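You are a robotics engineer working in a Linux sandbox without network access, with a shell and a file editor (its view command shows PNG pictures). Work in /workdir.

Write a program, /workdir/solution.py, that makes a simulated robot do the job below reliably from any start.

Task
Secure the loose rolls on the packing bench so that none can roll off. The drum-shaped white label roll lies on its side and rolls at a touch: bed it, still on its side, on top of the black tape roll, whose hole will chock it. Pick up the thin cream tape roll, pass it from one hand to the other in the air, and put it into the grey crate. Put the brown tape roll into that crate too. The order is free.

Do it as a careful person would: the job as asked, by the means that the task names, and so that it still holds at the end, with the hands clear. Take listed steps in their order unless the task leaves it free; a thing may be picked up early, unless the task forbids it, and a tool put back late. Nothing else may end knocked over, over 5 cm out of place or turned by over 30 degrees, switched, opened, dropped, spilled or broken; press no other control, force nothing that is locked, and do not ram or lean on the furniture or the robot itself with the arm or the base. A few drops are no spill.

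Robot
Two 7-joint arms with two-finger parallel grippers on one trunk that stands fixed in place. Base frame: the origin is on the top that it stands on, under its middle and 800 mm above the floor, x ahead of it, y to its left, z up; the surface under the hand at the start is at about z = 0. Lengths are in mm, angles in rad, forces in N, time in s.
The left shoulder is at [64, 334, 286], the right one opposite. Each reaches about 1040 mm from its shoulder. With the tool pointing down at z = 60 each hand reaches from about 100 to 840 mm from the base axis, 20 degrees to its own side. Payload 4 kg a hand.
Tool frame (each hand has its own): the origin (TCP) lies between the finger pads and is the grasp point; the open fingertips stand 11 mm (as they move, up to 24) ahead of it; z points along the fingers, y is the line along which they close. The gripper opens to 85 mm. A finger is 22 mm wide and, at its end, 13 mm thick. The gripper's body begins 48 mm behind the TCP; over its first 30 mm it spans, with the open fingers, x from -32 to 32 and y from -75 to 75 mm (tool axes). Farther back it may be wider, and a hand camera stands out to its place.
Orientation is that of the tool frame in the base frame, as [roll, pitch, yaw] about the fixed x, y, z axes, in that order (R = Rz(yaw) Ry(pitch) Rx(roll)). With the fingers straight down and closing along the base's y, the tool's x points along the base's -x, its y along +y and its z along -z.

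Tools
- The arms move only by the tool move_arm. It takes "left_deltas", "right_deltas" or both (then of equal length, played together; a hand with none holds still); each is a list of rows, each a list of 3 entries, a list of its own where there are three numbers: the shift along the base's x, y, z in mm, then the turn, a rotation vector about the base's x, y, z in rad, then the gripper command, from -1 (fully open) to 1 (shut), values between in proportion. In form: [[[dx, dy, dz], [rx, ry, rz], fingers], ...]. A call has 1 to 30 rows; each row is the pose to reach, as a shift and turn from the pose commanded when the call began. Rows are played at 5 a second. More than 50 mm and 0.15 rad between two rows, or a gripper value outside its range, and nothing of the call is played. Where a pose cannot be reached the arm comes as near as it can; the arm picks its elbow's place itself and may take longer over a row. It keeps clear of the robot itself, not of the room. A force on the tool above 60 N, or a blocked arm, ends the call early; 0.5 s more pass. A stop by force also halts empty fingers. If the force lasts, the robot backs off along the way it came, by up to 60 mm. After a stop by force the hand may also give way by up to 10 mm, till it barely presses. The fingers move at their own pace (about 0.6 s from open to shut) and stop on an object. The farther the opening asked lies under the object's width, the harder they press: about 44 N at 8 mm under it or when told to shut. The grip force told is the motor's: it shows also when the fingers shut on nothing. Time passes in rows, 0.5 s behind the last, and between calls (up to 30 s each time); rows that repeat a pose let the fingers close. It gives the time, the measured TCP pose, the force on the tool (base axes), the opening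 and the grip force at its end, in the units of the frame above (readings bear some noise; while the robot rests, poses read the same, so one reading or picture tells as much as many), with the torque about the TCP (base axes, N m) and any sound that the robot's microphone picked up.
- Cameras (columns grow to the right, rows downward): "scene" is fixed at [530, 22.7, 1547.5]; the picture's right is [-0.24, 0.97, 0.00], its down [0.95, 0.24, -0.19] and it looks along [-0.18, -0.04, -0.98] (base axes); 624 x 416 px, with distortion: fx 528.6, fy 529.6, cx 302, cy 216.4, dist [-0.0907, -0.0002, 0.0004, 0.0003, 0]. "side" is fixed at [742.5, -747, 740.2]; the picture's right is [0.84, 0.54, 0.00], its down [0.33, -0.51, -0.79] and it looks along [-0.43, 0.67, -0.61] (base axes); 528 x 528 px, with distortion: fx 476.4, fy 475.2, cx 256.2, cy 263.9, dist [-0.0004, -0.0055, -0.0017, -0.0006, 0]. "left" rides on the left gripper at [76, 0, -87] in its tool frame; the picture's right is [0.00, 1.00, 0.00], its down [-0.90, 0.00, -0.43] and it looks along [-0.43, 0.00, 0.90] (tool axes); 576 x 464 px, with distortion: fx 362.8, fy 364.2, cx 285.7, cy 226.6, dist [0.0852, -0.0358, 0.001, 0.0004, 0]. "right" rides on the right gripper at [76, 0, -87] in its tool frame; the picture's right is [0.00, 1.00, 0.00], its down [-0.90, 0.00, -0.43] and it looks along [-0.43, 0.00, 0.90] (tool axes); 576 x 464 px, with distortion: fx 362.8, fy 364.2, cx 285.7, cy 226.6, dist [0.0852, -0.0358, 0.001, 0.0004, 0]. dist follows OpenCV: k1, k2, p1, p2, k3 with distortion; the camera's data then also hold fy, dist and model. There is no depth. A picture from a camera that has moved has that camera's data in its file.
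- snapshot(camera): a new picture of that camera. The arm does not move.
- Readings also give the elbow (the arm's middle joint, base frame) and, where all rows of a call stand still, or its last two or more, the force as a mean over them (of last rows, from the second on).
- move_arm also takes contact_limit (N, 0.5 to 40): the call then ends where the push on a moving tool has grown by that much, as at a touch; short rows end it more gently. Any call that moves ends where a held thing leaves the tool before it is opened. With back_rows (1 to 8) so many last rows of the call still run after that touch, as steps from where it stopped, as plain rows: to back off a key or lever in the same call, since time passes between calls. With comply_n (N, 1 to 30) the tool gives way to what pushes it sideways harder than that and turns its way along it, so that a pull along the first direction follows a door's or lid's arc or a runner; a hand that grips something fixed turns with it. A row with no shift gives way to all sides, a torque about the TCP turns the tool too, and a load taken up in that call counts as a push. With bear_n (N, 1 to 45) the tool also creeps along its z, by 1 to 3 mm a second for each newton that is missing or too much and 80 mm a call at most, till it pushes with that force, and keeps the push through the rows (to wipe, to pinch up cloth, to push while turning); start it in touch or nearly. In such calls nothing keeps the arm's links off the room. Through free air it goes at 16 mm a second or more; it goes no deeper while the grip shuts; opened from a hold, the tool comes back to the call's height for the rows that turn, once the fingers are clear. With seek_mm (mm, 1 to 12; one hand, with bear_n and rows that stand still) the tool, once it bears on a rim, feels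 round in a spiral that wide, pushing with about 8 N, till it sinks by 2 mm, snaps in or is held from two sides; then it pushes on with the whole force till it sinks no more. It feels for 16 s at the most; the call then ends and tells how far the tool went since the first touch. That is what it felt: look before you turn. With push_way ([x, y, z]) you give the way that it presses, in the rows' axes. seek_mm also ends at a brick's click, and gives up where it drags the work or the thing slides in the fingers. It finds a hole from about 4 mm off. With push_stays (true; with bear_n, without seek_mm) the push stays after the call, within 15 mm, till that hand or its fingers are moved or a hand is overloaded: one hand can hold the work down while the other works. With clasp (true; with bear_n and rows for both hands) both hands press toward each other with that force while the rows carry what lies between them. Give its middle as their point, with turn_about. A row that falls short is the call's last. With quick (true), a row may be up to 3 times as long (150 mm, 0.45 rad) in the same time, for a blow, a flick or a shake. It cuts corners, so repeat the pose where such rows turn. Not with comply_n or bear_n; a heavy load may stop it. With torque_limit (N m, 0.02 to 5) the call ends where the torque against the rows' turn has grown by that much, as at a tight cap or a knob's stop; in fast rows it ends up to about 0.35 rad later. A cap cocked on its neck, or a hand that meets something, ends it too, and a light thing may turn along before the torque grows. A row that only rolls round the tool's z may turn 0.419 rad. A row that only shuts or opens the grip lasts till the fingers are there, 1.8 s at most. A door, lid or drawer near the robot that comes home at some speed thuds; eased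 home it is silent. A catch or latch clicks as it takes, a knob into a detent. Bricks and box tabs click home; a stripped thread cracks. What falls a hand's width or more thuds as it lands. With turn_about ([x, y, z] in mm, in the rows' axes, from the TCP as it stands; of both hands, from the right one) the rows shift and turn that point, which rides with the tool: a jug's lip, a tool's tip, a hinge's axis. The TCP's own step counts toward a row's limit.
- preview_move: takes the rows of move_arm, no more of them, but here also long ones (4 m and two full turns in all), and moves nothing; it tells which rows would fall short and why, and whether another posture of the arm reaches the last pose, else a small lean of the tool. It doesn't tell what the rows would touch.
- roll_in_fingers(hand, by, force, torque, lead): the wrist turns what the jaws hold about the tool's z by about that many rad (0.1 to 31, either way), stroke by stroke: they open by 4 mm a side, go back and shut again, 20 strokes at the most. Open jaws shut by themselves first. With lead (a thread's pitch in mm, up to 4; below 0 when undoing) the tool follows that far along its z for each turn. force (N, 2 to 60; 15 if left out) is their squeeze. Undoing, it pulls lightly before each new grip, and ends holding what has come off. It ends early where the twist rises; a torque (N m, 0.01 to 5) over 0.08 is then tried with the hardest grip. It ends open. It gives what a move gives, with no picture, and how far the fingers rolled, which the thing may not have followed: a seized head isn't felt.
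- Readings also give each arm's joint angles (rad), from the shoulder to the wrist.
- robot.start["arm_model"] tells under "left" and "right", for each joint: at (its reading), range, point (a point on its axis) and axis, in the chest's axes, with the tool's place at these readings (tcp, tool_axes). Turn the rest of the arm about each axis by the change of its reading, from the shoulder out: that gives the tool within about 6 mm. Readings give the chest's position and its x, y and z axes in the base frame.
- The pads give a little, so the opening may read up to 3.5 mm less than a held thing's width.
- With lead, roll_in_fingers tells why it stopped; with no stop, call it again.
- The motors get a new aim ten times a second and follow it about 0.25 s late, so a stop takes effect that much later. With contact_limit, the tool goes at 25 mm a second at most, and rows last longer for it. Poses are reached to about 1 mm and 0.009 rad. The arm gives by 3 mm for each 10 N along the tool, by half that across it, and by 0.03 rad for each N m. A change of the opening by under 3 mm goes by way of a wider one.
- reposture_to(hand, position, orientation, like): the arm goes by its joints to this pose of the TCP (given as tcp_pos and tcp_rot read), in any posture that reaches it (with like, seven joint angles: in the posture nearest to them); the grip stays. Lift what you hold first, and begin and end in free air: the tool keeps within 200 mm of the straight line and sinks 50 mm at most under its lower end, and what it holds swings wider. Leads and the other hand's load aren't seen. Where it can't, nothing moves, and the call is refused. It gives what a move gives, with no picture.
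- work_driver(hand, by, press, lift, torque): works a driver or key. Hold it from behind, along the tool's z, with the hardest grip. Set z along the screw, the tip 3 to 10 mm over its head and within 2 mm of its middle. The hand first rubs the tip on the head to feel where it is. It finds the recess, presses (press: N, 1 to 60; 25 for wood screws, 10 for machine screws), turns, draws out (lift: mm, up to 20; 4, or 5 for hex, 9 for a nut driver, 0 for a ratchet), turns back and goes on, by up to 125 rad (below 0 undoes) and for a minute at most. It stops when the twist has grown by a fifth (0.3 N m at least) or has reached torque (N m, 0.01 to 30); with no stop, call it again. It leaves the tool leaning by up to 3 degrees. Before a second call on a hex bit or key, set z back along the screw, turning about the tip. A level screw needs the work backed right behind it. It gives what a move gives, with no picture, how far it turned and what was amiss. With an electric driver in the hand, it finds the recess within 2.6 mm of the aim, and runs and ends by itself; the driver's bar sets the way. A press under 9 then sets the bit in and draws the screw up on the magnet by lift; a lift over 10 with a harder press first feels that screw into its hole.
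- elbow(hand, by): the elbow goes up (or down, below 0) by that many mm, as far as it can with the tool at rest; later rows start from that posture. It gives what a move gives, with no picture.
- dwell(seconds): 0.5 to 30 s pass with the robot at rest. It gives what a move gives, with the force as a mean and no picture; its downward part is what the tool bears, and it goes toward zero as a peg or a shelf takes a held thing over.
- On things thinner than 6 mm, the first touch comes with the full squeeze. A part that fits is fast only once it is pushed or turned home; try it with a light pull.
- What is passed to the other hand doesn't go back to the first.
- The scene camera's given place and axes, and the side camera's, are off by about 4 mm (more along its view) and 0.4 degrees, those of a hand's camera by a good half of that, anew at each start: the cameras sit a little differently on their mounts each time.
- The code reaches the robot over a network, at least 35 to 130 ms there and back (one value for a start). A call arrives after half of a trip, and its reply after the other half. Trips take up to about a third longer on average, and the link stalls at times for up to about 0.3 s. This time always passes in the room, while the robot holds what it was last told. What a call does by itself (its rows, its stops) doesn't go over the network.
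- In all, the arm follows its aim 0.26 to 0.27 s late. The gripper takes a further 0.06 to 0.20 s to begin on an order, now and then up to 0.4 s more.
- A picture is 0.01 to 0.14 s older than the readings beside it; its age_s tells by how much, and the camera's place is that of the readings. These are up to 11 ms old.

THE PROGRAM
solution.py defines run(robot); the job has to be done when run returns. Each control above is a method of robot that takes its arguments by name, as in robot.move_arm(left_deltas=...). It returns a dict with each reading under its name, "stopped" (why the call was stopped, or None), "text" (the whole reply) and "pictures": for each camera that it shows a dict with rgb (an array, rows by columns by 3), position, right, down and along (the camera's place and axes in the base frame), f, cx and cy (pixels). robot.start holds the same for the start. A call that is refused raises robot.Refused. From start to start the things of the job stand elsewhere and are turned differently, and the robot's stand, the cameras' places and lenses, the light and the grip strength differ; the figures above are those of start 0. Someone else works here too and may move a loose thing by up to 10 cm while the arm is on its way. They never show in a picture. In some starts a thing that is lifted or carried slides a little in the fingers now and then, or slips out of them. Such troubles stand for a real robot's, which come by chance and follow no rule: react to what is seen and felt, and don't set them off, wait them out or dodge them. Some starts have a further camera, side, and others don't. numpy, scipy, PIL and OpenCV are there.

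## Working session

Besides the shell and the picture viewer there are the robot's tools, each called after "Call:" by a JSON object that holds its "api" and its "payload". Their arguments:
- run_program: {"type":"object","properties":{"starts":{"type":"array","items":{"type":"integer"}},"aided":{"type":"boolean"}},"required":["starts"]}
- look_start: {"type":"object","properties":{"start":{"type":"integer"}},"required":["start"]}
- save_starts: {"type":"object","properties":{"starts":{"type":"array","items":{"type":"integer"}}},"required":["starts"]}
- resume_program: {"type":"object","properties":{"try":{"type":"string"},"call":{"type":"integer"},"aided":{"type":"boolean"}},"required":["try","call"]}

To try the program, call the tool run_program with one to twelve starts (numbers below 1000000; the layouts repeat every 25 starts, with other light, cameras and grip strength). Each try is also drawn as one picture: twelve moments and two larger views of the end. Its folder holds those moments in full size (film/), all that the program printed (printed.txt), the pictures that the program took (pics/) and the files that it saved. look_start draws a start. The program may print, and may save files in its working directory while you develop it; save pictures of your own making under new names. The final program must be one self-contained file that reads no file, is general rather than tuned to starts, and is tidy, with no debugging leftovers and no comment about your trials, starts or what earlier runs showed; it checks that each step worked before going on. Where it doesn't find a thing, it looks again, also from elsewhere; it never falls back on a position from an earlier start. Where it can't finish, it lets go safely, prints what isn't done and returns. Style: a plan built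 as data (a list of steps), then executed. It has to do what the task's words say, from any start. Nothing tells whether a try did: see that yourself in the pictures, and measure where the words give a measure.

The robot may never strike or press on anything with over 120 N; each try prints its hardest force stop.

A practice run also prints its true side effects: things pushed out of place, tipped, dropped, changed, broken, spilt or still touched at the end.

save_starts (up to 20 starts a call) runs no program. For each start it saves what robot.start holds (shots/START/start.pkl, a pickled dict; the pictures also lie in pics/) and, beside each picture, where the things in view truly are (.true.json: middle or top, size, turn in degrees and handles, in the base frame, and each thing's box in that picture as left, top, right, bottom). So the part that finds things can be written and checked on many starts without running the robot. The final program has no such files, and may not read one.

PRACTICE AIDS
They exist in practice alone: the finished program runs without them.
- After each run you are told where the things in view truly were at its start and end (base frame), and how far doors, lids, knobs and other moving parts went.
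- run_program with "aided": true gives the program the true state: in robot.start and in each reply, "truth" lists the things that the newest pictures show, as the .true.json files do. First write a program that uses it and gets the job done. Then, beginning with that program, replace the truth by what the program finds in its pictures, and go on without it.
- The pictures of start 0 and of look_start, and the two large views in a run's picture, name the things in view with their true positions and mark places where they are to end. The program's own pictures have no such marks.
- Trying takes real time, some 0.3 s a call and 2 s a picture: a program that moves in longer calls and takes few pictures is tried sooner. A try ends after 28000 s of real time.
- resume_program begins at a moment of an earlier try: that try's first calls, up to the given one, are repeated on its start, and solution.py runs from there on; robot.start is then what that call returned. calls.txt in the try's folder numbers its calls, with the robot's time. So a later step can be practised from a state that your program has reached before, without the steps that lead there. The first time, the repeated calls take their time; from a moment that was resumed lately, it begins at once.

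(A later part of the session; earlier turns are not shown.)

Call:
{"api": "run_program", "payload": {"starts": [5009,5010,5011,5012,5013,5014,5015,5016,5017,5018,5019,5020]}}

```text
start 5009: the program ran to its end; ended at 253 s after 127 calls; force stops 0; side effects: none; picture: runs/018_start5009/film.png
truly, at the start (base frame, mm): label roll middle [321.0, -129.0, 40.0], turned -171.0 degrees; duct tape middle [550.0, -150.0, 24.0], turned 90.0 degrees; masking tape middle [473.0, -280.0, 13.0], turned -177.0 degrees; weighing tote middle [589.0, 125.0, 90.0], turned -10.0 degrees; parcel tape roll middle [756.0, -223.0, 24.0], turned -9.0 degrees; right box flap middle [280.0, -528.0, 319.0], turned to 112.0 degrees (shut 0.0, open 110.0)
truly, at the end (base frame, mm): label roll middle [540.0, -153.0, 87.0], turned -165.0 degrees; duct tape middle [550.0, -150.0, 24.0], turned 90.0 degrees; masking tape middle [511.0, 140.0, 17.0], turned -154.0 degrees; weighing tote middle [589.0, 125.0, 90.0], turned -10.0 degrees; parcel tape roll middle [668.0, 111.0, 28.0], turned -7.0 degrees; right box flap middle [280.0, -528.0, 319.0], turned to 112.0 degrees (shut 0.0, open 110.0); front box flap middle [473.0, -710.0, 316.0], turned to 108.0 degrees (shut 0.0, open 110.0)
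truly, parts that move: right box flap turns from 0 (shut) to 110 (open) degrees: 112 at the start, 112 to 112 on the way, 112 at the end; front box flap turns from 0 (shut) to 110 (open) degrees: 108 at the start, 108 to 108 on the way, 108 at the end
look the bench over
pick up the cream tape roll
pass the cream tape roll to the other hand
put the cream tape roll into the crate
pick up the brown tape roll
put the brown tape roll into the crate
pick up the label roll
bed the label roll on the black tape roll
check the result
take the hands clear
all done

start 5010: the program ran to its end; ended at 250 s after 128 calls; force stops 0; side effects: none; picture: runs/018_start5010/film.png
truly, at the start (base frame, mm): label roll middle [211.0, -179.0, 40.0], turned 105.0 degrees; duct tape middle [484.0, -129.0, 24.0], turned 97.0 degrees; masking tape middle [343.0, -260.0, 13.0], turned 9.0 degrees; weighing tote middle [435.0, 115.0, 90.0], turned -5.0 degrees; parcel tape roll middle [643.0, -229.0, 24.0], turned 166.0 degrees; right box flap middle [230.0, -528.0, 319.0], turned to 112.0 degrees (shut 0.0, open 110.0); front box flap middle [424.0, -710.0, 316.0], turned to 108.0 degrees (shut 0.0, open 110.0)
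truly, at the end (base frame, mm): label roll middle [479.0, -119.0, 86.0], turned 122.0 degrees; duct tape middle [485.0, -129.0, 24.0], turned 97.0 degrees; masking tape middle [513.0, 110.0, 17.0], turned -54.0 degrees; weighing tote middle [435.0, 115.0, 90.0], turned -5.0 degrees; parcel tape roll middle [357.0, 154.0, 28.0], turned -130.0 degrees; right box flap middle [230.0, -528.0, 319.0], turned to 112.0 degrees (shut 0.0, open 110.0); front box flap middle [424.0, -710.0, 316.0], turned to 108.0 degrees (shut 0.0, open 110.0)
truly, parts that move: right box flap turns from 0 (shut) to 110 (open) degrees: 112 at the start, 112 to 112 on the way, 112 at the end; front box flap turns from 0 (shut) to 110 (open) degrees: 108 at the start, 108 to 108 on the way, 108 at the end
look the bench over
pick up the cream tape roll
pass the cream tape roll to the other hand
put the cream tape roll into the crate
pick up the brown tape roll
put the brown tape roll into the crate
pick up the label roll
bed the label roll on the black tape roll
check the result
take the hands clear
all done

start 5011: the program ran to its end; ended at 233 s after 126 calls; force stops 0; side effects: none; picture: runs/018_start5011/film.png
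truly, at the start (base frame, mm): label roll middle [242.0, -235.0, 40.0], turned -42.0 degrees; duct tape middle [489.0, -126.0, 24.0], turned -180.0 degrees; masking tape middle [410.0, -301.0, 13.0], turned 25.0 degrees; weighing tote middle [493.0, 143.0, 90.0], turned 0.0 degrees; parcel tape roll middle [559.0, -361.0, 24.0], turned -95.0 degrees; right box flap middle [230.0, -528.0, 319.0], turned to 112.0 degrees (shut 0.0, open 110.0); front box flap middle [424.0, -710.0, 316.0], turned to 108.0 degrees (shut 0.0, open 110.0)
truly, at the end (base frame, mm): label roll middle [482.0, -118.0, 87.0], turned -45.0 degrees; duct tape middle [489.0, -126.0, 24.0], turned -180.0 degrees; masking tape middle [411.0, 143.0, 17.0], turned 16.0 degrees; weighing tote middle [493.0, 143.0, 90.0], turned 0.0 degrees; parcel tape roll middle [572.0, 144.0, 28.0], turned -106.0 degrees; right box flap middle [230.0, -528.0, 319.0], turned to 112.0 degrees (shut 0.0, open 110.0); front box flap middle [424.0, -710.0, 316.0], turned to 108.0 degrees (shut 0.0, open 110.0)
truly, parts that move: right box flap turns from 0 (shut) to 110 (open) degrees: 112 at the start, 112 to 112 on the way, 112 at the end; front box flap turns from 0 (shut) to 110 (open) degrees: 108 at the start, 108 to 108 on the way, 108 at the end
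look the bench over
pick up the cream tape roll
pass the cream tape roll to the other hand
put the cream tape roll into the crate
pick up the brown tape roll
put the brown tape roll into the crate
pick up the label roll
bed the label roll on the black tape roll
check the result
take the hands clear
all done

start 5012: the program ran to its end; ended at 294 s after 139 calls; force stops 0; side effects: none; picture: runs/018_start5012/film.png
truly, at the start (base frame, mm): label roll middle [306.0, -75.0, 40.0], turned -158.0 degrees; duct tape middle [533.0, -165.0, 24.0], turned -170.0 degrees; masking tape middle [342.0, -262.0, 13.0], turned 111.0 degrees; weighing tote middle [400.0, 160.0, 90.0], turned -180.0 degrees; parcel tape roll middle [569.0, -356.0, 24.0], turned -160.0 degrees; right box flap middle [230.0, -528.0, 319.0], turned to 112.0 degrees (shut 0.0, open 110.0)
truly, at the end (base frame, mm): label roll middle [522.0, -168.0, 86.0], turned -166.0 degrees; duct tape middle [533.0, -165.0, 24.0], turned -170.0 degrees; masking tape middle [479.0, 160.0, 17.0], turned -168.0 degrees; weighing tote middle [400.0, 160.0, 90.0], turned -180.0 degrees; parcel tape roll middle [319.0, 191.0, 28.0], turned -73.0 degrees; right box flap middle [230.0, -528.0, 319.0], turned to 112.0 degrees (shut 0.0, open 110.0); front box flap middle [424.0, -710.0, 316.0], turned to 108.0 degrees (shut 0.0, open 110.0)
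truly, parts that move: right box flap turns from 0 (shut) to 110 (open) degrees: 112 at the start, 112 to 112 on the way, 112 at the end; front box flap turns from 0 (shut) to 110 (open) degrees: 108 at the start, 108 to 108 on the way, 108 at the end
look the bench over
pick up the cream tape roll
pass the cream tape roll to the other hand
put the cream tape roll into the crate
pick up the brown tape roll
put the brown tape roll into the crate
pick up the label roll
  setback: the label roll is not where it was seen
pick up the label roll
bed the label roll on the black tape roll
check the result
take the hands clear
all done

start 5013: the program ran to its end; ended at 301 s after 156 calls; force stops 0; side effects: none; picture: runs/018_start5013/film.png
truly, at the start (base frame, mm): label roll middle [194.0, -189.0, 40.0], turned 98.0 degrees; duct tape middle [378.0, -177.0, 24.0], turned 102.0 degrees; masking tape middle [341.0, -423.0, 13.0], turned -143.0 degrees; weighing tote middle [408.0, 131.0, 90.0], turned -168.0 degrees; parcel tape roll middle [601.0, -355.0, 24.0], turned -136.0 degrees; right box flap middle [230.0, -528.0, 319.0], turned to 112.0 degrees (shut 0.0, open 110.0)
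truly, at the end (base frame, mm): label roll middle [375.0, -166.0, 86.0], turned 104.0 degrees; duct tape middle [378.0, -177.0, 24.0], turned 102.0 degrees; masking tape middle [331.0, 116.0, 17.0], turned 135.0 degrees; weighing tote middle [408.0, 131.0, 90.0], turned -168.0 degrees; parcel tape roll middle [487.0, 149.0, 28.0], turned -33.0 degrees; right box flap middle [230.0, -528.0, 319.0], turned to 112.0 degrees (shut 0.0, open 110.0); front box flap middle [423.0, -710.0, 316.0], turned to 108.0 degrees (shut 0.0, open 110.0)
truly, parts that move: right box flap turns from 0 (shut) to 110 (open) degrees: 112 at the start, 112 to 112 on the way, 112 at the end; front box flap turns from 0 (shut) to 110 (open) degrees: 108 at the start, 108 to 108 on the way, 108 at the end
look the bench over
pick up the cream tape roll
pass the cream tape roll to the other hand
  setback: the cream tape roll slipped out of the right hand
pick up the cream tape roll
pass the cream tape roll to the other hand
put the cream tape roll into the crate
pick up the brown tape roll
  setback: the brown tape roll has moved
pick up the brown tape roll
put the brown tape roll into the crate
pick up the label roll
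bed the label roll on the black tape roll
check the result
take the hands clear
all done

start 5014: the program ran to its end; ended at 258 s after 132 calls; force stops 0; side effects: none; picture: runs/018_start5014/film.png
truly, at the start (base frame, mm): label roll middle [258.0, -144.0, 40.0], turned -50.0 degrees; duct tape middle [515.0, -101.0, 24.0], turned 84.0 degrees; masking tape middle [347.0, -397.0, 13.0], turned -76.0 degrees; weighing tote middle [365.0, 136.0, 90.0], turned -3.0 degrees; parcel tape roll middle [640.0, -330.0, 24.0], turned -166.0 degrees; right box flap middle [230.0, -528.0, 319.0], turned to 112.0 degrees (shut 0.0, open 110.0); front box flap middle [424.0, -710.0, 316.0], turned to 108.0 degrees (shut 0.0, open 110.0)
truly, at the end (base frame, mm): label roll middle [506.0, -107.0, 86.0], turned 29.0 degrees; duct tape middle [515.0, -100.0, 24.0], turned 84.0 degrees; masking tape middle [442.0, 102.0, 17.0], turned 24.0 degrees; weighing tote middle [365.0, 136.0, 90.0], turned -3.0 degrees; parcel tape roll middle [288.0, 172.0, 28.0], turned -83.0 degrees; right box flap middle [230.0, -528.0, 319.0], turned to 112.0 degrees (shut 0.0, open 110.0); front box flap middle [424.0, -710.0, 316.0], turned to 108.0 degrees (shut 0.0, open 110.0)
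truly, parts that move: right box flap turns from 0 (shut) to 110 (open) degrees: 112 at the start, 112 to 112 on the way, 112 at the end; front box flap turns from 0 (shut) to 110 (open) degrees: 108 at the start, 108 to 108 on the way, 108 at the end
look the bench over
pick up the cream tape roll
pass the cream tape roll to the other hand
put the cream tape roll into the crate
pick up the brown tape roll
put the brown tape roll into the crate
pick up the label roll
bed the label roll on the black tape roll
check the result
take the hands clear
all done

start 5015: the program ran to its end; ended at 247 s after 127 calls; force stops 0; side effects: none; picture: runs/018_start5015/film.png
truly, at the start (base frame, mm): label roll middle [378.0, -192.0, 40.0], turned -80.0 degrees; duct tape middle [519.0, -130.0, 24.0], turned -47.0 degrees; masking tape middle [397.0, -342.0, 13.0], turned -93.0 degrees; weighing tote middle [386.0, 148.0, 90.0], turned -7.0 degrees; parcel tape roll middle [659.0, -293.0, 24.0], turned -7.0 degrees; right box flap middle [230.0, -528.0, 319.0], turned to 112.0 degrees (shut 0.0, open 110.0)
truly, at the end (base frame, mm): label roll middle [516.0, -119.0, 86.0], turned -76.0 degrees; duct tape middle [519.0, -130.0, 24.0], turned -47.0 degrees; masking tape middle [306.0, 159.0, 17.0], turned 133.0 degrees; weighing tote middle [386.0, 148.0, 90.0], turned -7.0 degrees; parcel tape roll middle [469.0, 169.0, 28.0], turned -3.0 degrees; right box flap middle [230.0, -528.0, 319.0], turned to 112.0 degrees (shut 0.0, open 110.0); front box flap middle [424.0, -710.0, 316.0], turned to 108.0 degrees (shut 0.0, open 110.0)
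truly, parts that move: right box flap turns from 0 (shut) to 110 (open) degrees: 112 at the start, 112 to 112 on the way, 112 at the end; front box flap turns from 0 (shut) to 110 (open) degrees: 108 at the start, 108 to 108 on the way, 108 at the end
look the bench over
pick up the cream tape roll
pass the cream tape roll to the other hand
put the cream tape roll into the crate
pick up the brown tape roll
put the brown tape roll into the crate
pick up the label roll
bed the label roll on the black tape roll
check the result
take the hands clear
all done

start 5016: the program ran to its end; ended at 245 s after 134 calls; force stops 0; side effects: none; picture: runs/018_start5016/film.png
truly, at the start (base frame, mm): label roll middle [216.0, -169.0, 40.0], turned 127.0 degrees; duct tape middle [522.0, -118.0, 24.0], turned 0.0 degrees; masking tape middle [338.0, -385.0, 13.0], turned -21.0 degrees; weighing tote middle [418.0, 126.0, 90.0], turned -3.0 degrees; parcel tape roll middle [563.0, -294.0, 24.0], turned 163.0 degrees; right box flap middle [230.0, -528.0, 319.0], turned to 112.0 degrees (shut 0.0, open 110.0); front box flap middle [424.0, -710.0, 316.0], turned to 108.0 degrees (shut 0.0, open 110.0)
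truly, at the end (base frame, mm): label roll middle [517.0, -109.0, 86.0], turned 120.0 degrees; duct tape middle [522.0, -118.0, 24.0], turned 0.0 degrees; masking tape middle [338.0, 132.0, 17.0], turned -81.0 degrees; weighing tote middle [418.0, 126.0, 90.0], turned -3.0 degrees; parcel tape roll middle [499.0, 152.0, 28.0], turned 153.0 degrees; right box flap middle [230.0, -528.0, 319.0], turned to 112.0 degrees (shut 0.0, open 110.0); front box flap middle [424.0, -710.0, 316.0], turned to 108.0 degrees (shut 0.0, open 110.0)
truly, parts that move: right box flap turns from 0 (shut) to 110 (open) degrees: 112 at the start, 112 to 112 on the way, 112 at the end; front box flap turns from 0 (shut) to 110 (open) degrees: 108 at the start, 108 to 108 on the way, 108 at the end
look the bench over
pick up the cream tape roll
pass the cream tape roll to the other hand
put the cream tape roll into the crate
pick up the brown tape roll
  setback: the brown tape roll has moved
pick up the brown tape roll
put the brown tape roll into the crate
pick up the label roll
bed the label roll on the black tape roll
check the result
take the hands clear
all done

start 5017: the program ran to its end; ended at 251 s after 135 calls; force stops 0; side effects: none; picture: runs/018_start5017/film.png
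truly, at the start (base frame, mm): label roll middle [298.0, -180.0, 40.0], turned -22.0 degrees; duct tape middle [451.0, -145.0, 24.0], turned -125.0 degrees; masking tape middle [321.0, -334.0, 13.0], turned -45.0 degrees; weighing tote middle [400.0, 160.0, 90.0], turned -180.0 degrees; parcel tape roll middle [623.0, -337.0, 24.0], turned -167.0 degrees; right box flap middle [230.0, -528.0, 319.0], turned to 112.0 degrees (shut 0.0, open 110.0); front box flap middle [424.0, -710.0, 316.0], turned to 108.0 degrees (shut 0.0, open 110.0)
truly, at the end (base frame, mm): label roll middle [441.0, -140.0, 86.0], turned -31.0 degrees; duct tape middle [451.0, -145.0, 24.0], turned -125.0 degrees; masking tape middle [479.0, 160.0, 17.0], turned -15.0 degrees; weighing tote middle [400.0, 160.0, 90.0], turned -180.0 degrees; parcel tape roll middle [319.0, 191.0, 28.0], turned -105.0 degrees; right box flap middle [230.0, -528.0, 319.0], turned to 112.0 degrees (shut 0.0, open 110.0); front box flap middle [424.0, -710.0, 316.0], turned to 108.0 degrees (shut 0.0, open 110.0)
truly, parts that move: right box flap turns from 0 (shut) to 110 (open) degrees: 112 at the start, 112 to 112 on the way, 112 at the end; front box flap turns from 0 (shut) to 110 (open) degrees: 108 at the start, 108 to 108 on the way, 108 at the end
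look the bench over
pick up the cream tape roll
pass the cream tape roll to the other hand
put the cream tape roll into the crate
pick up the brown tape roll
  setback: the brown tape roll has moved
pick up the brown tape roll
put the brown tape roll into the crate
pick up the label roll
bed the label roll on the black tape roll
check the result
take the hands clear
all done

start 5018: the program ran to its end; ended at 244 s after 128 calls; force stops 0; side effects: none; picture: runs/018_start5018/film.png
truly, at the start (base frame, mm): label roll middle [289.0, -140.0, 40.0], turned 115.0 degrees; duct tape middle [526.0, -114.0, 24.0], turned -75.0 degrees; masking tape middle [368.0, -287.0, 13.0], turned -98.0 degrees; weighing tote middle [408.0, 141.0, 90.0], turned 3.0 degrees; parcel tape roll middle [669.0, -339.0, 24.0], turned -73.0 degrees; right box flap middle [230.0, -528.0, 319.0], turned to 112.0 degrees (shut 0.0, open 110.0); front box flap middle [424.0, -710.0, 316.0], turned to 108.0 degrees (shut 0.0, open 110.0); cardboard offcut middle [480.0, -487.0, 2.0], turned 130.0 degrees
truly, at the end (base frame, mm): label roll middle [521.0, -104.0, 86.0], turned 120.0 degrees; duct tape middle [526.0, -114.0, 24.0], turned -75.0 degrees; masking tape middle [328.0, 138.0, 17.0], turned 146.0 degrees; weighing tote middle [408.0, 141.0, 90.0], turned 3.0 degrees; parcel tape roll middle [489.0, 145.0, 28.0], turned -68.0 degrees; right box flap middle [230.0, -528.0, 319.0], turned to 112.0 degrees (shut 0.0, open 110.0); front box flap middle [424.0, -710.0, 316.0], turned to 108.0 degrees (shut 0.0, open 110.0)
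truly, parts that move: right box flap turns from 0 (shut) to 110 (open) degrees: 112 at the start, 112 to 112 on the way, 112 at the end; front box flap turns from 0 (shut) to 110 (open) degrees: 108 at the start, 108 to 108 on the way, 108 at the end
look the bench over
pick up the cream tape roll
pass the cream tape roll to the other hand
put the cream tape roll into the crate
pick up the brown tape roll
put the brown tape roll into the crate
pick up the label roll
bed the label roll on the black tape roll
check the result
take the hands clear
all done

start 5019: the program ran to its end; ended at 259 s after 127 calls; force stops 0; side effects: none; picture: runs/018_start5019/film.png
truly, at the start (base frame, mm): label roll middle [300.0, -168.0, 40.0], turned -140.0 degrees; duct tape middle [478.0, -156.0, 24.0], turned 167.0 degrees; masking tape middle [460.0, -328.0, 13.0], turned 59.0 degrees; weighing tote middle [526.0, 134.0, 90.0], turned 6.0 degrees; parcel tape roll middle [651.0, -257.0, 24.0], turned 119.0 degrees; right box flap middle [230.0, -528.0, 319.0], turned to 112.0 degrees (shut 0.0, open 110.0)
truly, at the end (base frame, mm): label roll middle [470.0, -163.0, 86.0], turned -135.0 degrees; duct tape middle [478.0, -156.0, 24.0], turned 167.0 degrees; masking tape middle [446.0, 127.0, 17.0], turned 1.0 degrees; weighing tote middle [526.0, 134.0, 90.0], turned 6.0 degrees; parcel tape roll middle [604.0, 145.0, 28.0], turned 125.0 degrees; right box flap middle [230.0, -528.0, 319.0], turned to 112.0 degrees (shut 0.0, open 110.0); front box flap middle [423.0, -710.0, 316.0], turned to 108.0 degrees (shut 0.0, open 110.0)
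truly, parts that move: right box flap turns from 0 (shut) to 110 (open) degrees: 112 at the start, 112 to 112 on the way, 112 at the end; front box flap turns from 0 (shut) to 110 (open) degrees: 108 at the start, 108 to 108 on the way, 108 at the end
look the bench over
pick up the cream tape roll
pass the cream tape roll to the other hand
put the cream tape roll into the crate
pick up the brown tape roll
put the brown tape roll into the crate
pick up the label roll
bed the label roll on the black tape roll
check the result
take the hands clear
all done

start 5020: the program ran to its end; ended at 233 s after 128 calls; force stops 0; side effects: none; picture: runs/018_start5020/film.png
truly, at the start (base frame, mm): label roll middle [198.0, -79.0, 40.0], turned 80.0 degrees; duct tape middle [430.0, -144.0, 24.0], turned 74.0 degrees; masking tape middle [317.0, -357.0, 13.0], turned -43.0 degrees; weighing tote middle [400.0, 160.0, 90.0], turned -180.0 degrees; parcel tape roll middle [520.0, -371.0, 24.0], turned -50.0 degrees; right box flap middle [230.0, -528.0, 319.0], turned to 112.0 degrees (shut 0.0, open 110.0); front box flap middle [424.0, -710.0, 316.0], turned to 108.0 degrees (shut 0.0, open 110.0)
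truly, at the end (base frame, mm): label roll middle [433.0, -134.0, 86.0], turned 75.0 degrees; duct tape middle [430.0, -144.0, 24.0], turned 74.0 degrees; masking tape middle [481.0, 161.0, 17.0], turned -5.0 degrees; weighing tote middle [400.0, 160.0, 90.0], turned -180.0 degrees; parcel tape roll middle [321.0, 190.0, 28.0], turned 28.0 degrees; right box flap middle [230.0, -528.0, 319.0], turned to 112.0 degrees (shut 0.0, open 110.0); front box flap middle [424.0, -710.0, 316.0], turned to 108.0 degrees (shut 0.0, open 110.0)
truly, parts that move: right box flap turns from 0 (shut) to 110 (open) degrees: 112 at the start, 112 to 112 on the way, 112 at the end; front box flap turns from 0 (shut) to 110 (open) degrees: 108 at the start, 108 to 108 on the way, 108 at the end
look the bench over
pick up the cream tape roll
pass the cream tape roll to the other hand
put the cream tape roll into the crate
pick up the brown tape roll
put the brown tape roll into the crate
pick up the label roll
bed the label roll on the black tape roll
check the result
take the hands clear
all done
```

View /workdir/runs/018_start5013/film.png

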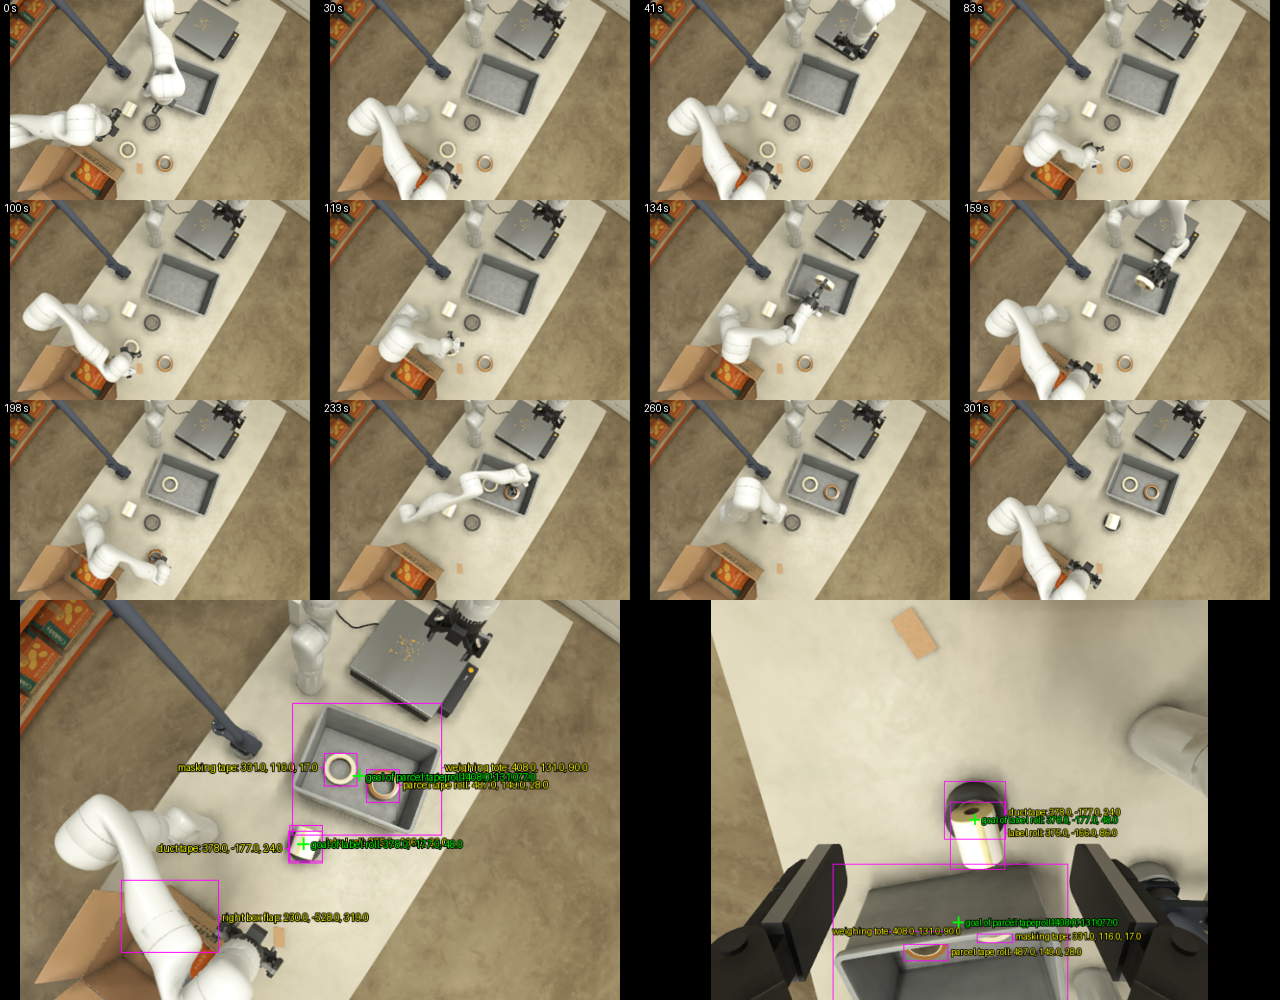

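Call:
{"api": "run_program", "payload": {"starts": [6021,6022,6023,6024,6025,6026,6027,6028,6029,6030,6031,6032]}}

```text
start 6021: the program ran to its end; ended at 323 s after 151 calls; force stops 0; side effects: none; picture: runs/019_start6021/film.png
truly, at the start (base frame, mm): label roll middle [275.0, -118.0, 40.0], turned 163.0 degrees; duct tape middle [539.0, -216.0, 24.0], turned -93.0 degrees; masking tape middle [303.0, -254.0, 13.0], turned -22.0 degrees; weighing tote middle [400.0, 160.0, 90.0], turned -180.0 degrees; parcel tape roll middle [581.0, -383.0, 24.0], turned 172.0 degrees; right box flap middle [230.0, -528.0, 319.0], turned to 112.0 degrees (shut 0.0, open 110.0); front box flap middle [424.0, -710.0, 316.0], turned to 108.0 degrees (shut 0.0, open 110.0); cardboard offcut middle [480.0, -487.0, 2.0], turned 130.0 degrees
truly, at the end (base frame, mm): label roll middle [549.0, -221.0, 86.0], turned 150.0 degrees; duct tape middle [539.0, -216.0, 24.0], turned -93.0 degrees; masking tape middle [480.0, 161.0, 17.0], turned -22.0 degrees; weighing tote middle [400.0, 160.0, 90.0], turned -180.0 degrees; parcel tape roll middle [320.0, 192.0, 28.0], turned -104.0 degrees; right box flap middle [230.0, -528.0, 319.0], turned to 112.0 degrees (shut 0.0, open 110.0); front box flap middle [424.0, -710.0, 316.0], turned to 108.0 degrees (shut 0.0, open 110.0)
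truly, parts that move: right box flap turns from 0 (shut) to 110 (open) degrees: 112 at the start, 112 to 112 on the way, 112 at the end; front box flap turns from 0 (shut) to 110 (open) degrees: 108 at the start, 108 to 108 on the way, 108 at the end
look the bench over
pick up the cream tape roll
pass the cream tape roll to the other hand
put the cream tape roll into the crate
pick up the brown tape roll
put the brown tape roll into the crate
pick up the label roll
bed the label roll on the black tape roll
  setback: the label roll slipped out of the right hand
pick up the label roll
bed the label roll on the black tape roll
check the result
take the hands clear
all done

start 6022: the program ran to its end; ended at 280 s after 137 calls; force stops 0; side effects: none; picture: runs/019_start6022/film.png
truly, at the start (base frame, mm): label roll middle [230.0, -237.0, 40.0], turned 98.0 degrees; duct tape middle [511.0, -129.0, 24.0], turned 173.0 degrees; masking tape middle [318.0, -414.0, 13.0], turned 72.0 degrees; weighing tote middle [400.0, 160.0, 90.0], turned -180.0 degrees; parcel tape roll middle [536.0, -351.0, 24.0], turned 168.0 degrees; right box flap middle [230.0, -528.0, 319.0], turned to 112.0 degrees (shut 0.0, open 110.0); front box flap middle [424.0, -710.0, 316.0], turned to 108.0 degrees (shut 0.0, open 110.0); back box flap middle [37.0, -710.0, 316.0], turned to 108.0 degrees (shut 0.0, open 110.0)
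truly, at the end (base frame, mm): label roll middle [514.0, -141.0, 85.0], turned 105.0 degrees; duct tape middle [511.0, -128.0, 24.0], turned 173.0 degrees; masking tape middle [320.0, 160.0, 17.0], turned -173.0 degrees; weighing tote middle [400.0, 160.0, 90.0], turned -180.0 degrees; parcel tape roll middle [478.0, 190.0, 28.0], turned 102.0 degrees; right box flap middle [230.0, -528.0, 319.0], turned to 112.0 degrees (shut 0.0, open 110.0)
truly, parts that move: right box flap turns from 0 (shut) to 110 (open) degrees: 112 at the start, 112 to 112 on the way, 112 at the end; front box flap turns from 0 (shut) to 110 (open) degrees: 108 at the start, 108 to 108 on the way, 108 at the end; back box flap turns from 0 (shut) to 110 (open) degrees: 108 at the start, 108 to 108 on the way, 108 at the end
look the bench over
pick up the cream tape roll
pass the cream tape roll to the other hand
put the cream tape roll into the crate
pick up the brown tape roll
  setback: the brown tape roll has moved
pick up the brown tape roll
put the brown tape roll into the crate
pick up the label roll
bed the label roll on the black tape roll
check the result
take the hands clear
all done

start 6023: the program ran to its end; ended at 279 s after 139 calls; force stops 0; side effects: none; picture: runs/019_start6023/film.png
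truly, at the start (base frame, mm): label roll middle [214.0, -190.0, 40.0], turned 105.0 degrees; duct tape middle [532.0, -160.0, 24.0], turned 48.0 degrees; masking tape middle [363.0, -262.0, 13.0], turned 81.0 degrees; weighing tote middle [400.0, 128.0, 90.0], turned -172.0 degrees; parcel tape roll middle [605.0, -367.0, 24.0], turned 81.0 degrees; right box flap middle [230.0, -528.0, 319.0], turned to 112.0 degrees (shut 0.0, open 110.0)
truly, at the end (base frame, mm): label roll middle [530.0, -149.0, 86.0], turned 105.0 degrees; duct tape middle [532.0, -160.0, 24.0], turned 48.0 degrees; masking tape middle [319.0, 116.0, 17.0], turned -16.0 degrees; weighing tote middle [400.0, 128.0, 90.0], turned -172.0 degrees; parcel tape roll middle [477.0, 138.0, 28.0], turned 86.0 degrees; right box flap middle [230.0, -528.0, 319.0], turned to 112.0 degrees (shut 0.0, open 110.0); front box flap middle [423.0, -710.0, 316.0], turned to 108.0 degrees (shut 0.0, open 110.0)
truly, parts that move: right box flap turns from 0 (shut) to 110 (open) degrees: 112 at the start, 112 to 112 on the way, 112 at the end; front box flap turns from 0 (shut) to 110 (open) degrees: 108 at the start, 108 to 108 on the way, 108 at the end
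look the bench over
pick up the cream tape roll
  setback: the cream tape roll is not where it was seen
pick up the cream tape roll
pass the cream tape roll to the other hand
put the cream tape roll into the crate
pick up the brown tape roll
put the brown tape roll into the crate
pick up the label roll
bed the label roll on the black tape roll
check the result
take the hands clear
all done

start 6024: the program ran to its end; ended at 242 s after 129 calls; force stops 0; side effects: none; picture: runs/019_start6024/film.png
truly, at the start (base frame, mm): label roll middle [231.0, -264.0, 40.0], turned -81.0 degrees; duct tape middle [510.0, -299.0, 24.0], turned 78.0 degrees; masking tape middle [350.0, -320.0, 13.0], turned 90.0 degrees; weighing tote middle [400.0, 160.0, 90.0], turned 180.0 degrees; parcel tape roll middle [667.0, -315.0, 24.0], turned 58.0 degrees; right box flap middle [230.0, -531.0, 320.0], turned to 109.2 degrees (shut 0.0, open 110.0); front box flap middle [424.0, -709.0, 316.0], turned to 108.0 degrees (shut 0.0, open 110.0); cardboard offcut middle [480.0, -487.0, 2.0], turned 130.0 degrees; open sample box middle [230.0, -710.0, 123.0], turned 90.0 degrees; back box flap middle [37.0, -710.0, 316.0], turned to 108.0 degrees (shut 0.0, open 110.0); crisp multipack middle [229.0, -714.0, 34.0]
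truly, at the end (base frame, mm): label roll middle [508.0, -289.0, 86.0], turned -74.0 degrees; duct tape middle [510.0, -299.0, 24.0], turned 78.0 degrees; masking tape middle [480.0, 161.0, 17.0], turned -162.0 degrees; weighing tote middle [400.0, 160.0, 90.0], turned 180.0 degrees; parcel tape roll middle [320.0, 161.0, 28.0], turned 92.0 degrees; right box flap middle [230.0, -531.0, 320.0], turned to 109.2 degrees (shut 0.0, open 110.0); front box flap middle [424.0, -709.0, 316.0], turned to 108.0 degrees (shut 0.0, open 110.0)
truly, parts that move: right box flap turns from 0 (shut) to 110 (open) degrees: 109.2 at the start, 109.2 to 109.2 on the way, 109.2 at the end; front box flap turns from 0 (shut) to 110 (open) degrees: 108 at the start, 108 to 108 on the way, 108 at the end; back box flap turns from 0 (shut) to 110 (open) degrees: 108 at the start, 108 to 108 on the way, 108 at the end
look the bench over
pick up the cream tape roll
pass the cream tape roll to the other hand
put the cream tape roll into the crate
pick up the brown tape roll
put the brown tape roll into the crate
pick up the label roll
bed the label roll on the black tape roll
check the result
take the hands clear
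all done

start 6025: the program ran to its end; ended at 248 s after 128 calls; force stops 0; side effects: none; picture: runs/019_start6025/film.png
truly, at the start (base frame, mm): label roll middle [209.0, -263.0, 40.0], turned 78.0 degrees; duct tape middle [467.0, -153.0, 24.0], turned 63.0 degrees; masking tape middle [402.0, -321.0, 13.0], turned 152.0 degrees; weighing tote middle [400.0, 160.0, 90.0], turned -180.0 degrees; parcel tape roll middle [568.0, -314.0, 24.0], turned -173.0 degrees; right box flap middle [230.0, -528.0, 319.0], turned to 112.0 degrees (shut 0.0, open 110.0); front box flap middle [424.0, -710.0, 316.0], turned to 108.0 degrees (shut 0.0, open 110.0)
truly, at the end (base frame, mm): label roll middle [470.0, -140.0, 85.0], turned 74.0 degrees; duct tape middle [467.0, -153.0, 24.0], turned 63.0 degrees; masking tape middle [320.0, 160.0, 17.0], turned -102.0 degrees; weighing tote middle [400.0, 160.0, 90.0], turned -180.0 degrees; parcel tape roll middle [479.0, 189.0, 28.0], turned -161.0 degrees; right box flap middle [230.0, -528.0, 319.0], turned to 112.0 degrees (shut 0.0, open 110.0); front box flap middle [424.0, -710.0, 316.0], turned to 108.0 degrees (shut 0.0, open 110.0)
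truly, parts that move: right box flap turns from 0 (shut) to 110 (open) degrees: 112 at the start, 112 to 112 on the way, 112 at the end; front box flap turns from 0 (shut) to 110 (open) degrees: 108 at the start, 108 to 108 on the way, 108 at the end
look the bench over
pick up the cream tape roll
pass the cream tape roll to the other hand
put the cream tape roll into the crate
pick up the brown tape roll
put the brown tape roll into the crate
pick up the label roll
bed the label roll on the black tape roll
check the result
take the hands clear
all done

start 6026: the program ran to its end; ended at 334 s after 163 calls; force stops 0; side effects: none; picture: runs/019_start6026/film.png
truly, at the start (base frame, mm): label roll middle [302.0, -241.0, 40.0], turned -10.0 degrees; duct tape middle [514.0, -98.0, 24.0], turned 111.0 degrees; masking tape middle [460.0, -287.0, 13.0], turned -35.0 degrees; weighing tote middle [450.0, 160.0, 90.0], turned 180.0 degrees; parcel tape roll middle [695.0, -302.0, 24.0], turned 153.0 degrees; right box flap middle [280.0, -528.0, 319.0], turned to 112.0 degrees (shut 0.0, open 110.0)
truly, at the end (base frame, mm): label roll middle [503.0, -94.0, 85.0], turned -14.0 degrees; duct tape middle [515.0, -98.0, 24.0], turned 111.0 degrees; masking tape middle [531.0, 159.0, 17.0], turned -3.0 degrees; weighing tote middle [450.0, 160.0, 90.0], turned 180.0 degrees; parcel tape roll middle [373.0, 190.0, 28.0], turned -129.0 degrees; right box flap middle [280.0, -528.0, 319.0], turned to 112.0 degrees (shut 0.0, open 110.0); front box flap middle [473.0, -710.0, 316.0], turned to 108.0 degrees (shut 0.0, open 110.0)
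truly, parts that move: right box flap turns from 0 (shut) to 110 (open) degrees: 112 at the start, 112 to 112 on the way, 112 at the end; front box flap turns from 0 (shut) to 110 (open) degrees: 108 at the start, 108 to 108 on the way, 108 at the end
look the bench over
pick up the cream tape roll
  setback: the cream tape roll is not where it was seen
pick up the cream tape roll
pass the cream tape roll to the other hand
put the cream tape roll into the crate
pick up the brown tape roll
put the brown tape roll into the crate
  setback: the brown tape roll slipped out of the right hand
pick up the brown tape roll
put the brown tape roll into the crate
pick up the label roll
bed the label roll on the black tape roll
check the result
take the hands clear
all done

start 6027: the program ran to its end; ended at 354 s after 165 calls; force stops 0; side effects: none; picture: runs/019_start6027/film.png
truly, at the start (base frame, mm): label roll middle [329.0, -194.0, 40.0], turned 148.0 degrees; duct tape middle [502.0, -109.0, 24.0], turned -117.0 degrees; masking tape middle [471.0, -349.0, 13.0], turned -97.0 degrees; weighing tote middle [400.0, 160.0, 90.0], turned -180.0 degrees; parcel tape roll middle [661.0, -352.0, 24.0], turned -108.0 degrees; right box flap middle [230.0, -528.0, 319.0], turned to 112.0 degrees (shut 0.0, open 110.0)
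truly, at the end (base frame, mm): label roll middle [500.0, -99.0, 85.0], turned 135.0 degrees; duct tape middle [510.0, -108.0, 24.0], turned -113.0 degrees; masking tape middle [319.0, 161.0, 17.0], turned 133.0 degrees; weighing tote middle [400.0, 160.0, 90.0], turned -180.0 degrees; parcel tape roll middle [478.0, 161.0, 28.0], turned -105.0 degrees; right box flap middle [230.0, -528.0, 319.0], turned to 112.0 degrees (shut 0.0, open 110.0); front box flap middle [424.0, -710.0, 316.0], turned to 108.0 degrees (shut 0.0, open 110.0)
truly, parts that move: right box flap turns from 0 (shut) to 110 (open) degrees: 112 at the start, 112 to 112 on the way, 112 at the end; front box flap turns from 0 (shut) to 110 (open) degrees: 108 at the start, 108 to 108 on the way, 108 at the end
look the bench over
pick up the cream tape roll
pass the cream tape roll to the other hand
put the cream tape roll into the crate
pick up the brown tape roll
put the brown tape roll into the crate
pick up the label roll
  setback: the label roll slipped out of the right hand
pick up the label roll
bed the label roll on the black tape roll
  setback: the label roll slipped out of the right hand
pick up the label roll
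bed the label roll on the black tape roll
check the result
take the hands clear
all done

start 6028: the program ran to its end; ended at 245 s after 128 calls; force stops 0; side effects: none; picture: runs/019_start6028/film.png
truly, at the start (base frame, mm): label roll middle [337.0, -72.0, 40.0], turned -49.0 degrees; duct tape middle [483.0, -79.0, 24.0], turned 163.0 degrees; masking tape middle [405.0, -312.0, 13.0], turned 14.0 degrees; weighing tote middle [400.0, 160.0, 90.0], turned 180.0 degrees; parcel tape roll middle [636.0, -296.0, 24.0], turned 82.0 degrees; right box flap middle [230.0, -528.0, 319.0], turned to 112.0 degrees (shut 0.0, open 110.0)
truly, at the end (base frame, mm): label roll middle [478.0, -70.0, 87.0], turned -60.0 degrees; duct tape middle [483.0, -79.0, 24.0], turned 163.0 degrees; masking tape middle [320.0, 162.0, 17.0], turned 32.0 degrees; weighing tote middle [400.0, 160.0, 90.0], turned -180.0 degrees; parcel tape roll middle [481.0, 191.0, 28.0], turned 91.0 degrees; right box flap middle [230.0, -528.0, 319.0], turned to 112.0 degrees (shut 0.0, open 110.0); front box flap middle [423.0, -710.0, 316.0], turned to 108.0 degrees (shut 0.0, open 110.0)
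truly, parts that move: right box flap turns from 0 (shut) to 110 (open) degrees: 112 at the start, 112 to 112 on the way, 112 at the end; front box flap turns from 0 (shut) to 110 (open) degrees: 108 at the start, 108 to 108 on the way, 108 at the end
look the bench over
pick up the cream tape roll
pass the cream tape roll to the other hand
put the cream tape roll into the crate
pick up the brown tape roll
put the brown tape roll into the crate
pick up the label roll
bed the label roll on the black tape roll
check the result
take the hands clear
all done

start 6029: the program ran to its end; ended at 234 s after 128 calls; force stops 0; side effects: none; picture: runs/019_start6029/film.png
truly, at the start (base frame, mm): label roll middle [263.0, -134.0, 40.0], turned -43.0 degrees; duct tape middle [451.0, -101.0, 24.0], turned -178.0 degrees; masking tape middle [387.0, -293.0, 13.0], turned -45.0 degrees; weighing tote middle [400.0, 160.0, 90.0], turned -180.0 degrees; parcel tape roll middle [668.0, -281.0, 24.0], turned -83.0 degrees; right box flap middle [230.0, -528.0, 319.0], turned to 112.0 degrees (shut 0.0, open 110.0); front box flap middle [424.0, -710.0, 316.0], turned to 108.0 degrees (shut 0.0, open 110.0)
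truly, at the end (base frame, mm): label roll middle [443.0, -93.0, 86.0], turned -44.0 degrees; duct tape middle [451.0, -101.0, 24.0], turned -178.0 degrees; masking tape middle [321.0, 161.0, 17.0], turned 84.0 degrees; weighing tote middle [400.0, 160.0, 90.0], turned -180.0 degrees; parcel tape roll middle [480.0, 192.0, 28.0], turned -74.0 degrees; right box flap middle [230.0, -528.0, 319.0], turned to 112.0 degrees (shut 0.0, open 110.0); front box flap middle [424.0, -710.0, 316.0], turned to 108.0 degrees (shut 0.0, open 110.0)
truly, parts that move: right box flap turns from 0 (shut) to 110 (open) degrees: 112 at the start, 112 to 112 on the way, 112 at the end; front box flap turns from 0 (shut) to 110 (open) degrees: 108 at the start, 108 to 108 on the way, 108 at the end
look the bench over
pick up the cream tape roll
pass the cream tape roll to the other hand
put the cream tape roll into the crate
pick up the brown tape roll
put the brown tape roll into the crate
pick up the label roll
bed the label roll on the black tape roll
check the result
take the hands clear
all done

start 6030: the program ran to its end; ended at 244 s after 132 calls; force stops 0; side effects: none; picture: runs/019_start6030/film.png
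truly, at the start (base frame, mm): label roll middle [184.0, -114.0, 40.0], turned -147.0 degrees; duct tape middle [444.0, -98.0, 24.0], turned 117.0 degrees; masking tape middle [323.0, -334.0, 13.0], turned 58.0 degrees; weighing tote middle [400.0, 160.0, 90.0], turned 180.0 degrees; parcel tape roll middle [559.0, -305.0, 24.0], turned 145.0 degrees; right box flap middle [230.0, -528.0, 319.0], turned to 112.0 degrees (shut 0.0, open 110.0)
truly, at the end (base frame, mm): label roll middle [435.0, -104.0, 86.0], turned -150.0 degrees; duct tape middle [445.0, -98.0, 24.0], turned 117.0 degrees; masking tape middle [480.0, 161.0, 17.0], turned -91.0 degrees; weighing tote middle [400.0, 160.0, 90.0], turned 180.0 degrees; parcel tape roll middle [320.0, 191.0, 28.0], turned -130.0 degrees; right box flap middle [230.0, -528.0, 319.0], turned to 112.0 degrees (shut 0.0, open 110.0); front box flap middle [423.0, -710.0, 316.0], turned to 108.0 degrees (shut 0.0, open 110.0)
truly, parts that move: right box flap turns from 0 (shut) to 110 (open) degrees: 112 at the start, 112 to 112 on the way, 112 at the end; front box flap turns from 0 (shut) to 110 (open) degrees: 108 at the start, 108 to 108 on the way, 108 at the end
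look the bench over
pick up the cream tape roll
pass the cream tape roll to the other hand
put the cream tape roll into the crate
pick up the brown tape roll
  setback: the brown tape roll has moved
pick up the brown tape roll
put the brown tape roll into the crate
pick up the label roll
bed the label roll on the black tape roll
check the result
take the hands clear
all done

start 6031: the program ran to its end; ended at 247 s after 127 calls; force stops 0; side effects: none; picture: runs/019_start6031/film.png
truly, at the start (base frame, mm): label roll middle [189.0, -130.0, 40.0], turned -100.0 degrees; duct tape middle [462.0, -167.0, 24.0], turned 148.0 degrees; masking tape middle [377.0, -340.0, 13.0], turned 18.0 degrees; weighing tote middle [373.0, 113.0, 90.0], turned -178.0 degrees; parcel tape roll middle [536.0, -363.0, 24.0], turned 136.0 degrees; right box flap middle [230.0, -528.0, 319.0], turned to 112.0 degrees (shut 0.0, open 110.0)
truly, at the end (base frame, mm): label roll middle [465.0, -157.0, 87.0], turned -105.0 degrees; duct tape middle [462.0, -167.0, 24.0], turned 148.0 degrees; masking tape middle [292.0, 112.0, 17.0], turned 33.0 degrees; weighing tote middle [373.0, 113.0, 90.0], turned -178.0 degrees; parcel tape roll middle [451.0, 148.0, 28.0], turned 145.0 degrees; right box flap middle [230.0, -528.0, 319.0], turned to 112.0 degrees (shut 0.0, open 110.0); front box flap middle [423.0, -710.0, 316.0], turned to 108.0 degrees (shut 0.0, open 110.0)
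truly, parts that move: right box flap turns from 0 (shut) to 110 (open) degrees: 112 at the start, 112 to 112 on the way, 112 at the end; front box flap turns from 0 (shut) to 110 (open) degrees: 108 at the start, 108 to 108 on the way, 108 at the end
look the bench over
pick up the cream tape roll
pass the cream tape roll to the other hand
put the cream tape roll into the crate
pick up the brown tape roll
put the brown tape roll into the crate
pick up the label roll
bed the label roll on the black tape roll
check the result
take the hands clear
  setback: the right arm fell short
all done

start 6032: the program ran to its end; ended at 249 s after 130 calls; force stops 0; side effects: none; picture: runs/019_start6032/film.png
truly, at the start (base frame, mm): label roll middle [239.0, -206.0, 40.0], turned 175.0 degrees; duct tape middle [473.0, -82.0, 24.0], turned 75.0 degrees; masking tape middle [339.0, -364.0, 13.0], turned -116.0 degrees; weighing tote middle [400.0, 160.0, 90.0], turned 180.0 degrees; parcel tape roll middle [583.0, -302.0, 24.0], turned -90.0 degrees; right box flap middle [230.0, -528.0, 319.0], turned to 112.0 degrees (shut 0.0, open 110.0)
truly, at the end (base frame, mm): label roll middle [463.0, -85.0, 86.0], turned -165.0 degrees; duct tape middle [474.0, -82.0, 24.0], turned 75.0 degrees; masking tape middle [478.0, 162.0, 17.0], turned 75.0 degrees; weighing tote middle [400.0, 160.0, 90.0], turned 180.0 degrees; parcel tape roll middle [320.0, 192.0, 28.0], turned -22.0 degrees; right box flap middle [230.0, -528.0, 319.0], turned to 112.0 degrees (shut 0.0, open 110.0); front box flap middle [423.0, -710.0, 316.0], turned to 108.0 degrees (shut 0.0, open 110.0)
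truly, parts that move: right box flap turns from 0 (shut) to 110 (open) degrees: 112 at the start, 112 to 112 on the way, 112 at the end; front box flap turns from 0 (shut) to 110 (open) degrees: 108 at the start, 108 to 108 on the way, 108 at the end
look the bench over
pick up the cream tape roll
pass the cream tape roll to the other hand
put the cream tape roll into the crate
pick up the brown tape roll
put the brown tape roll into the crate
pick up the label roll
bed the label roll on the black tape roll
check the result
take the hands clear
all done
```

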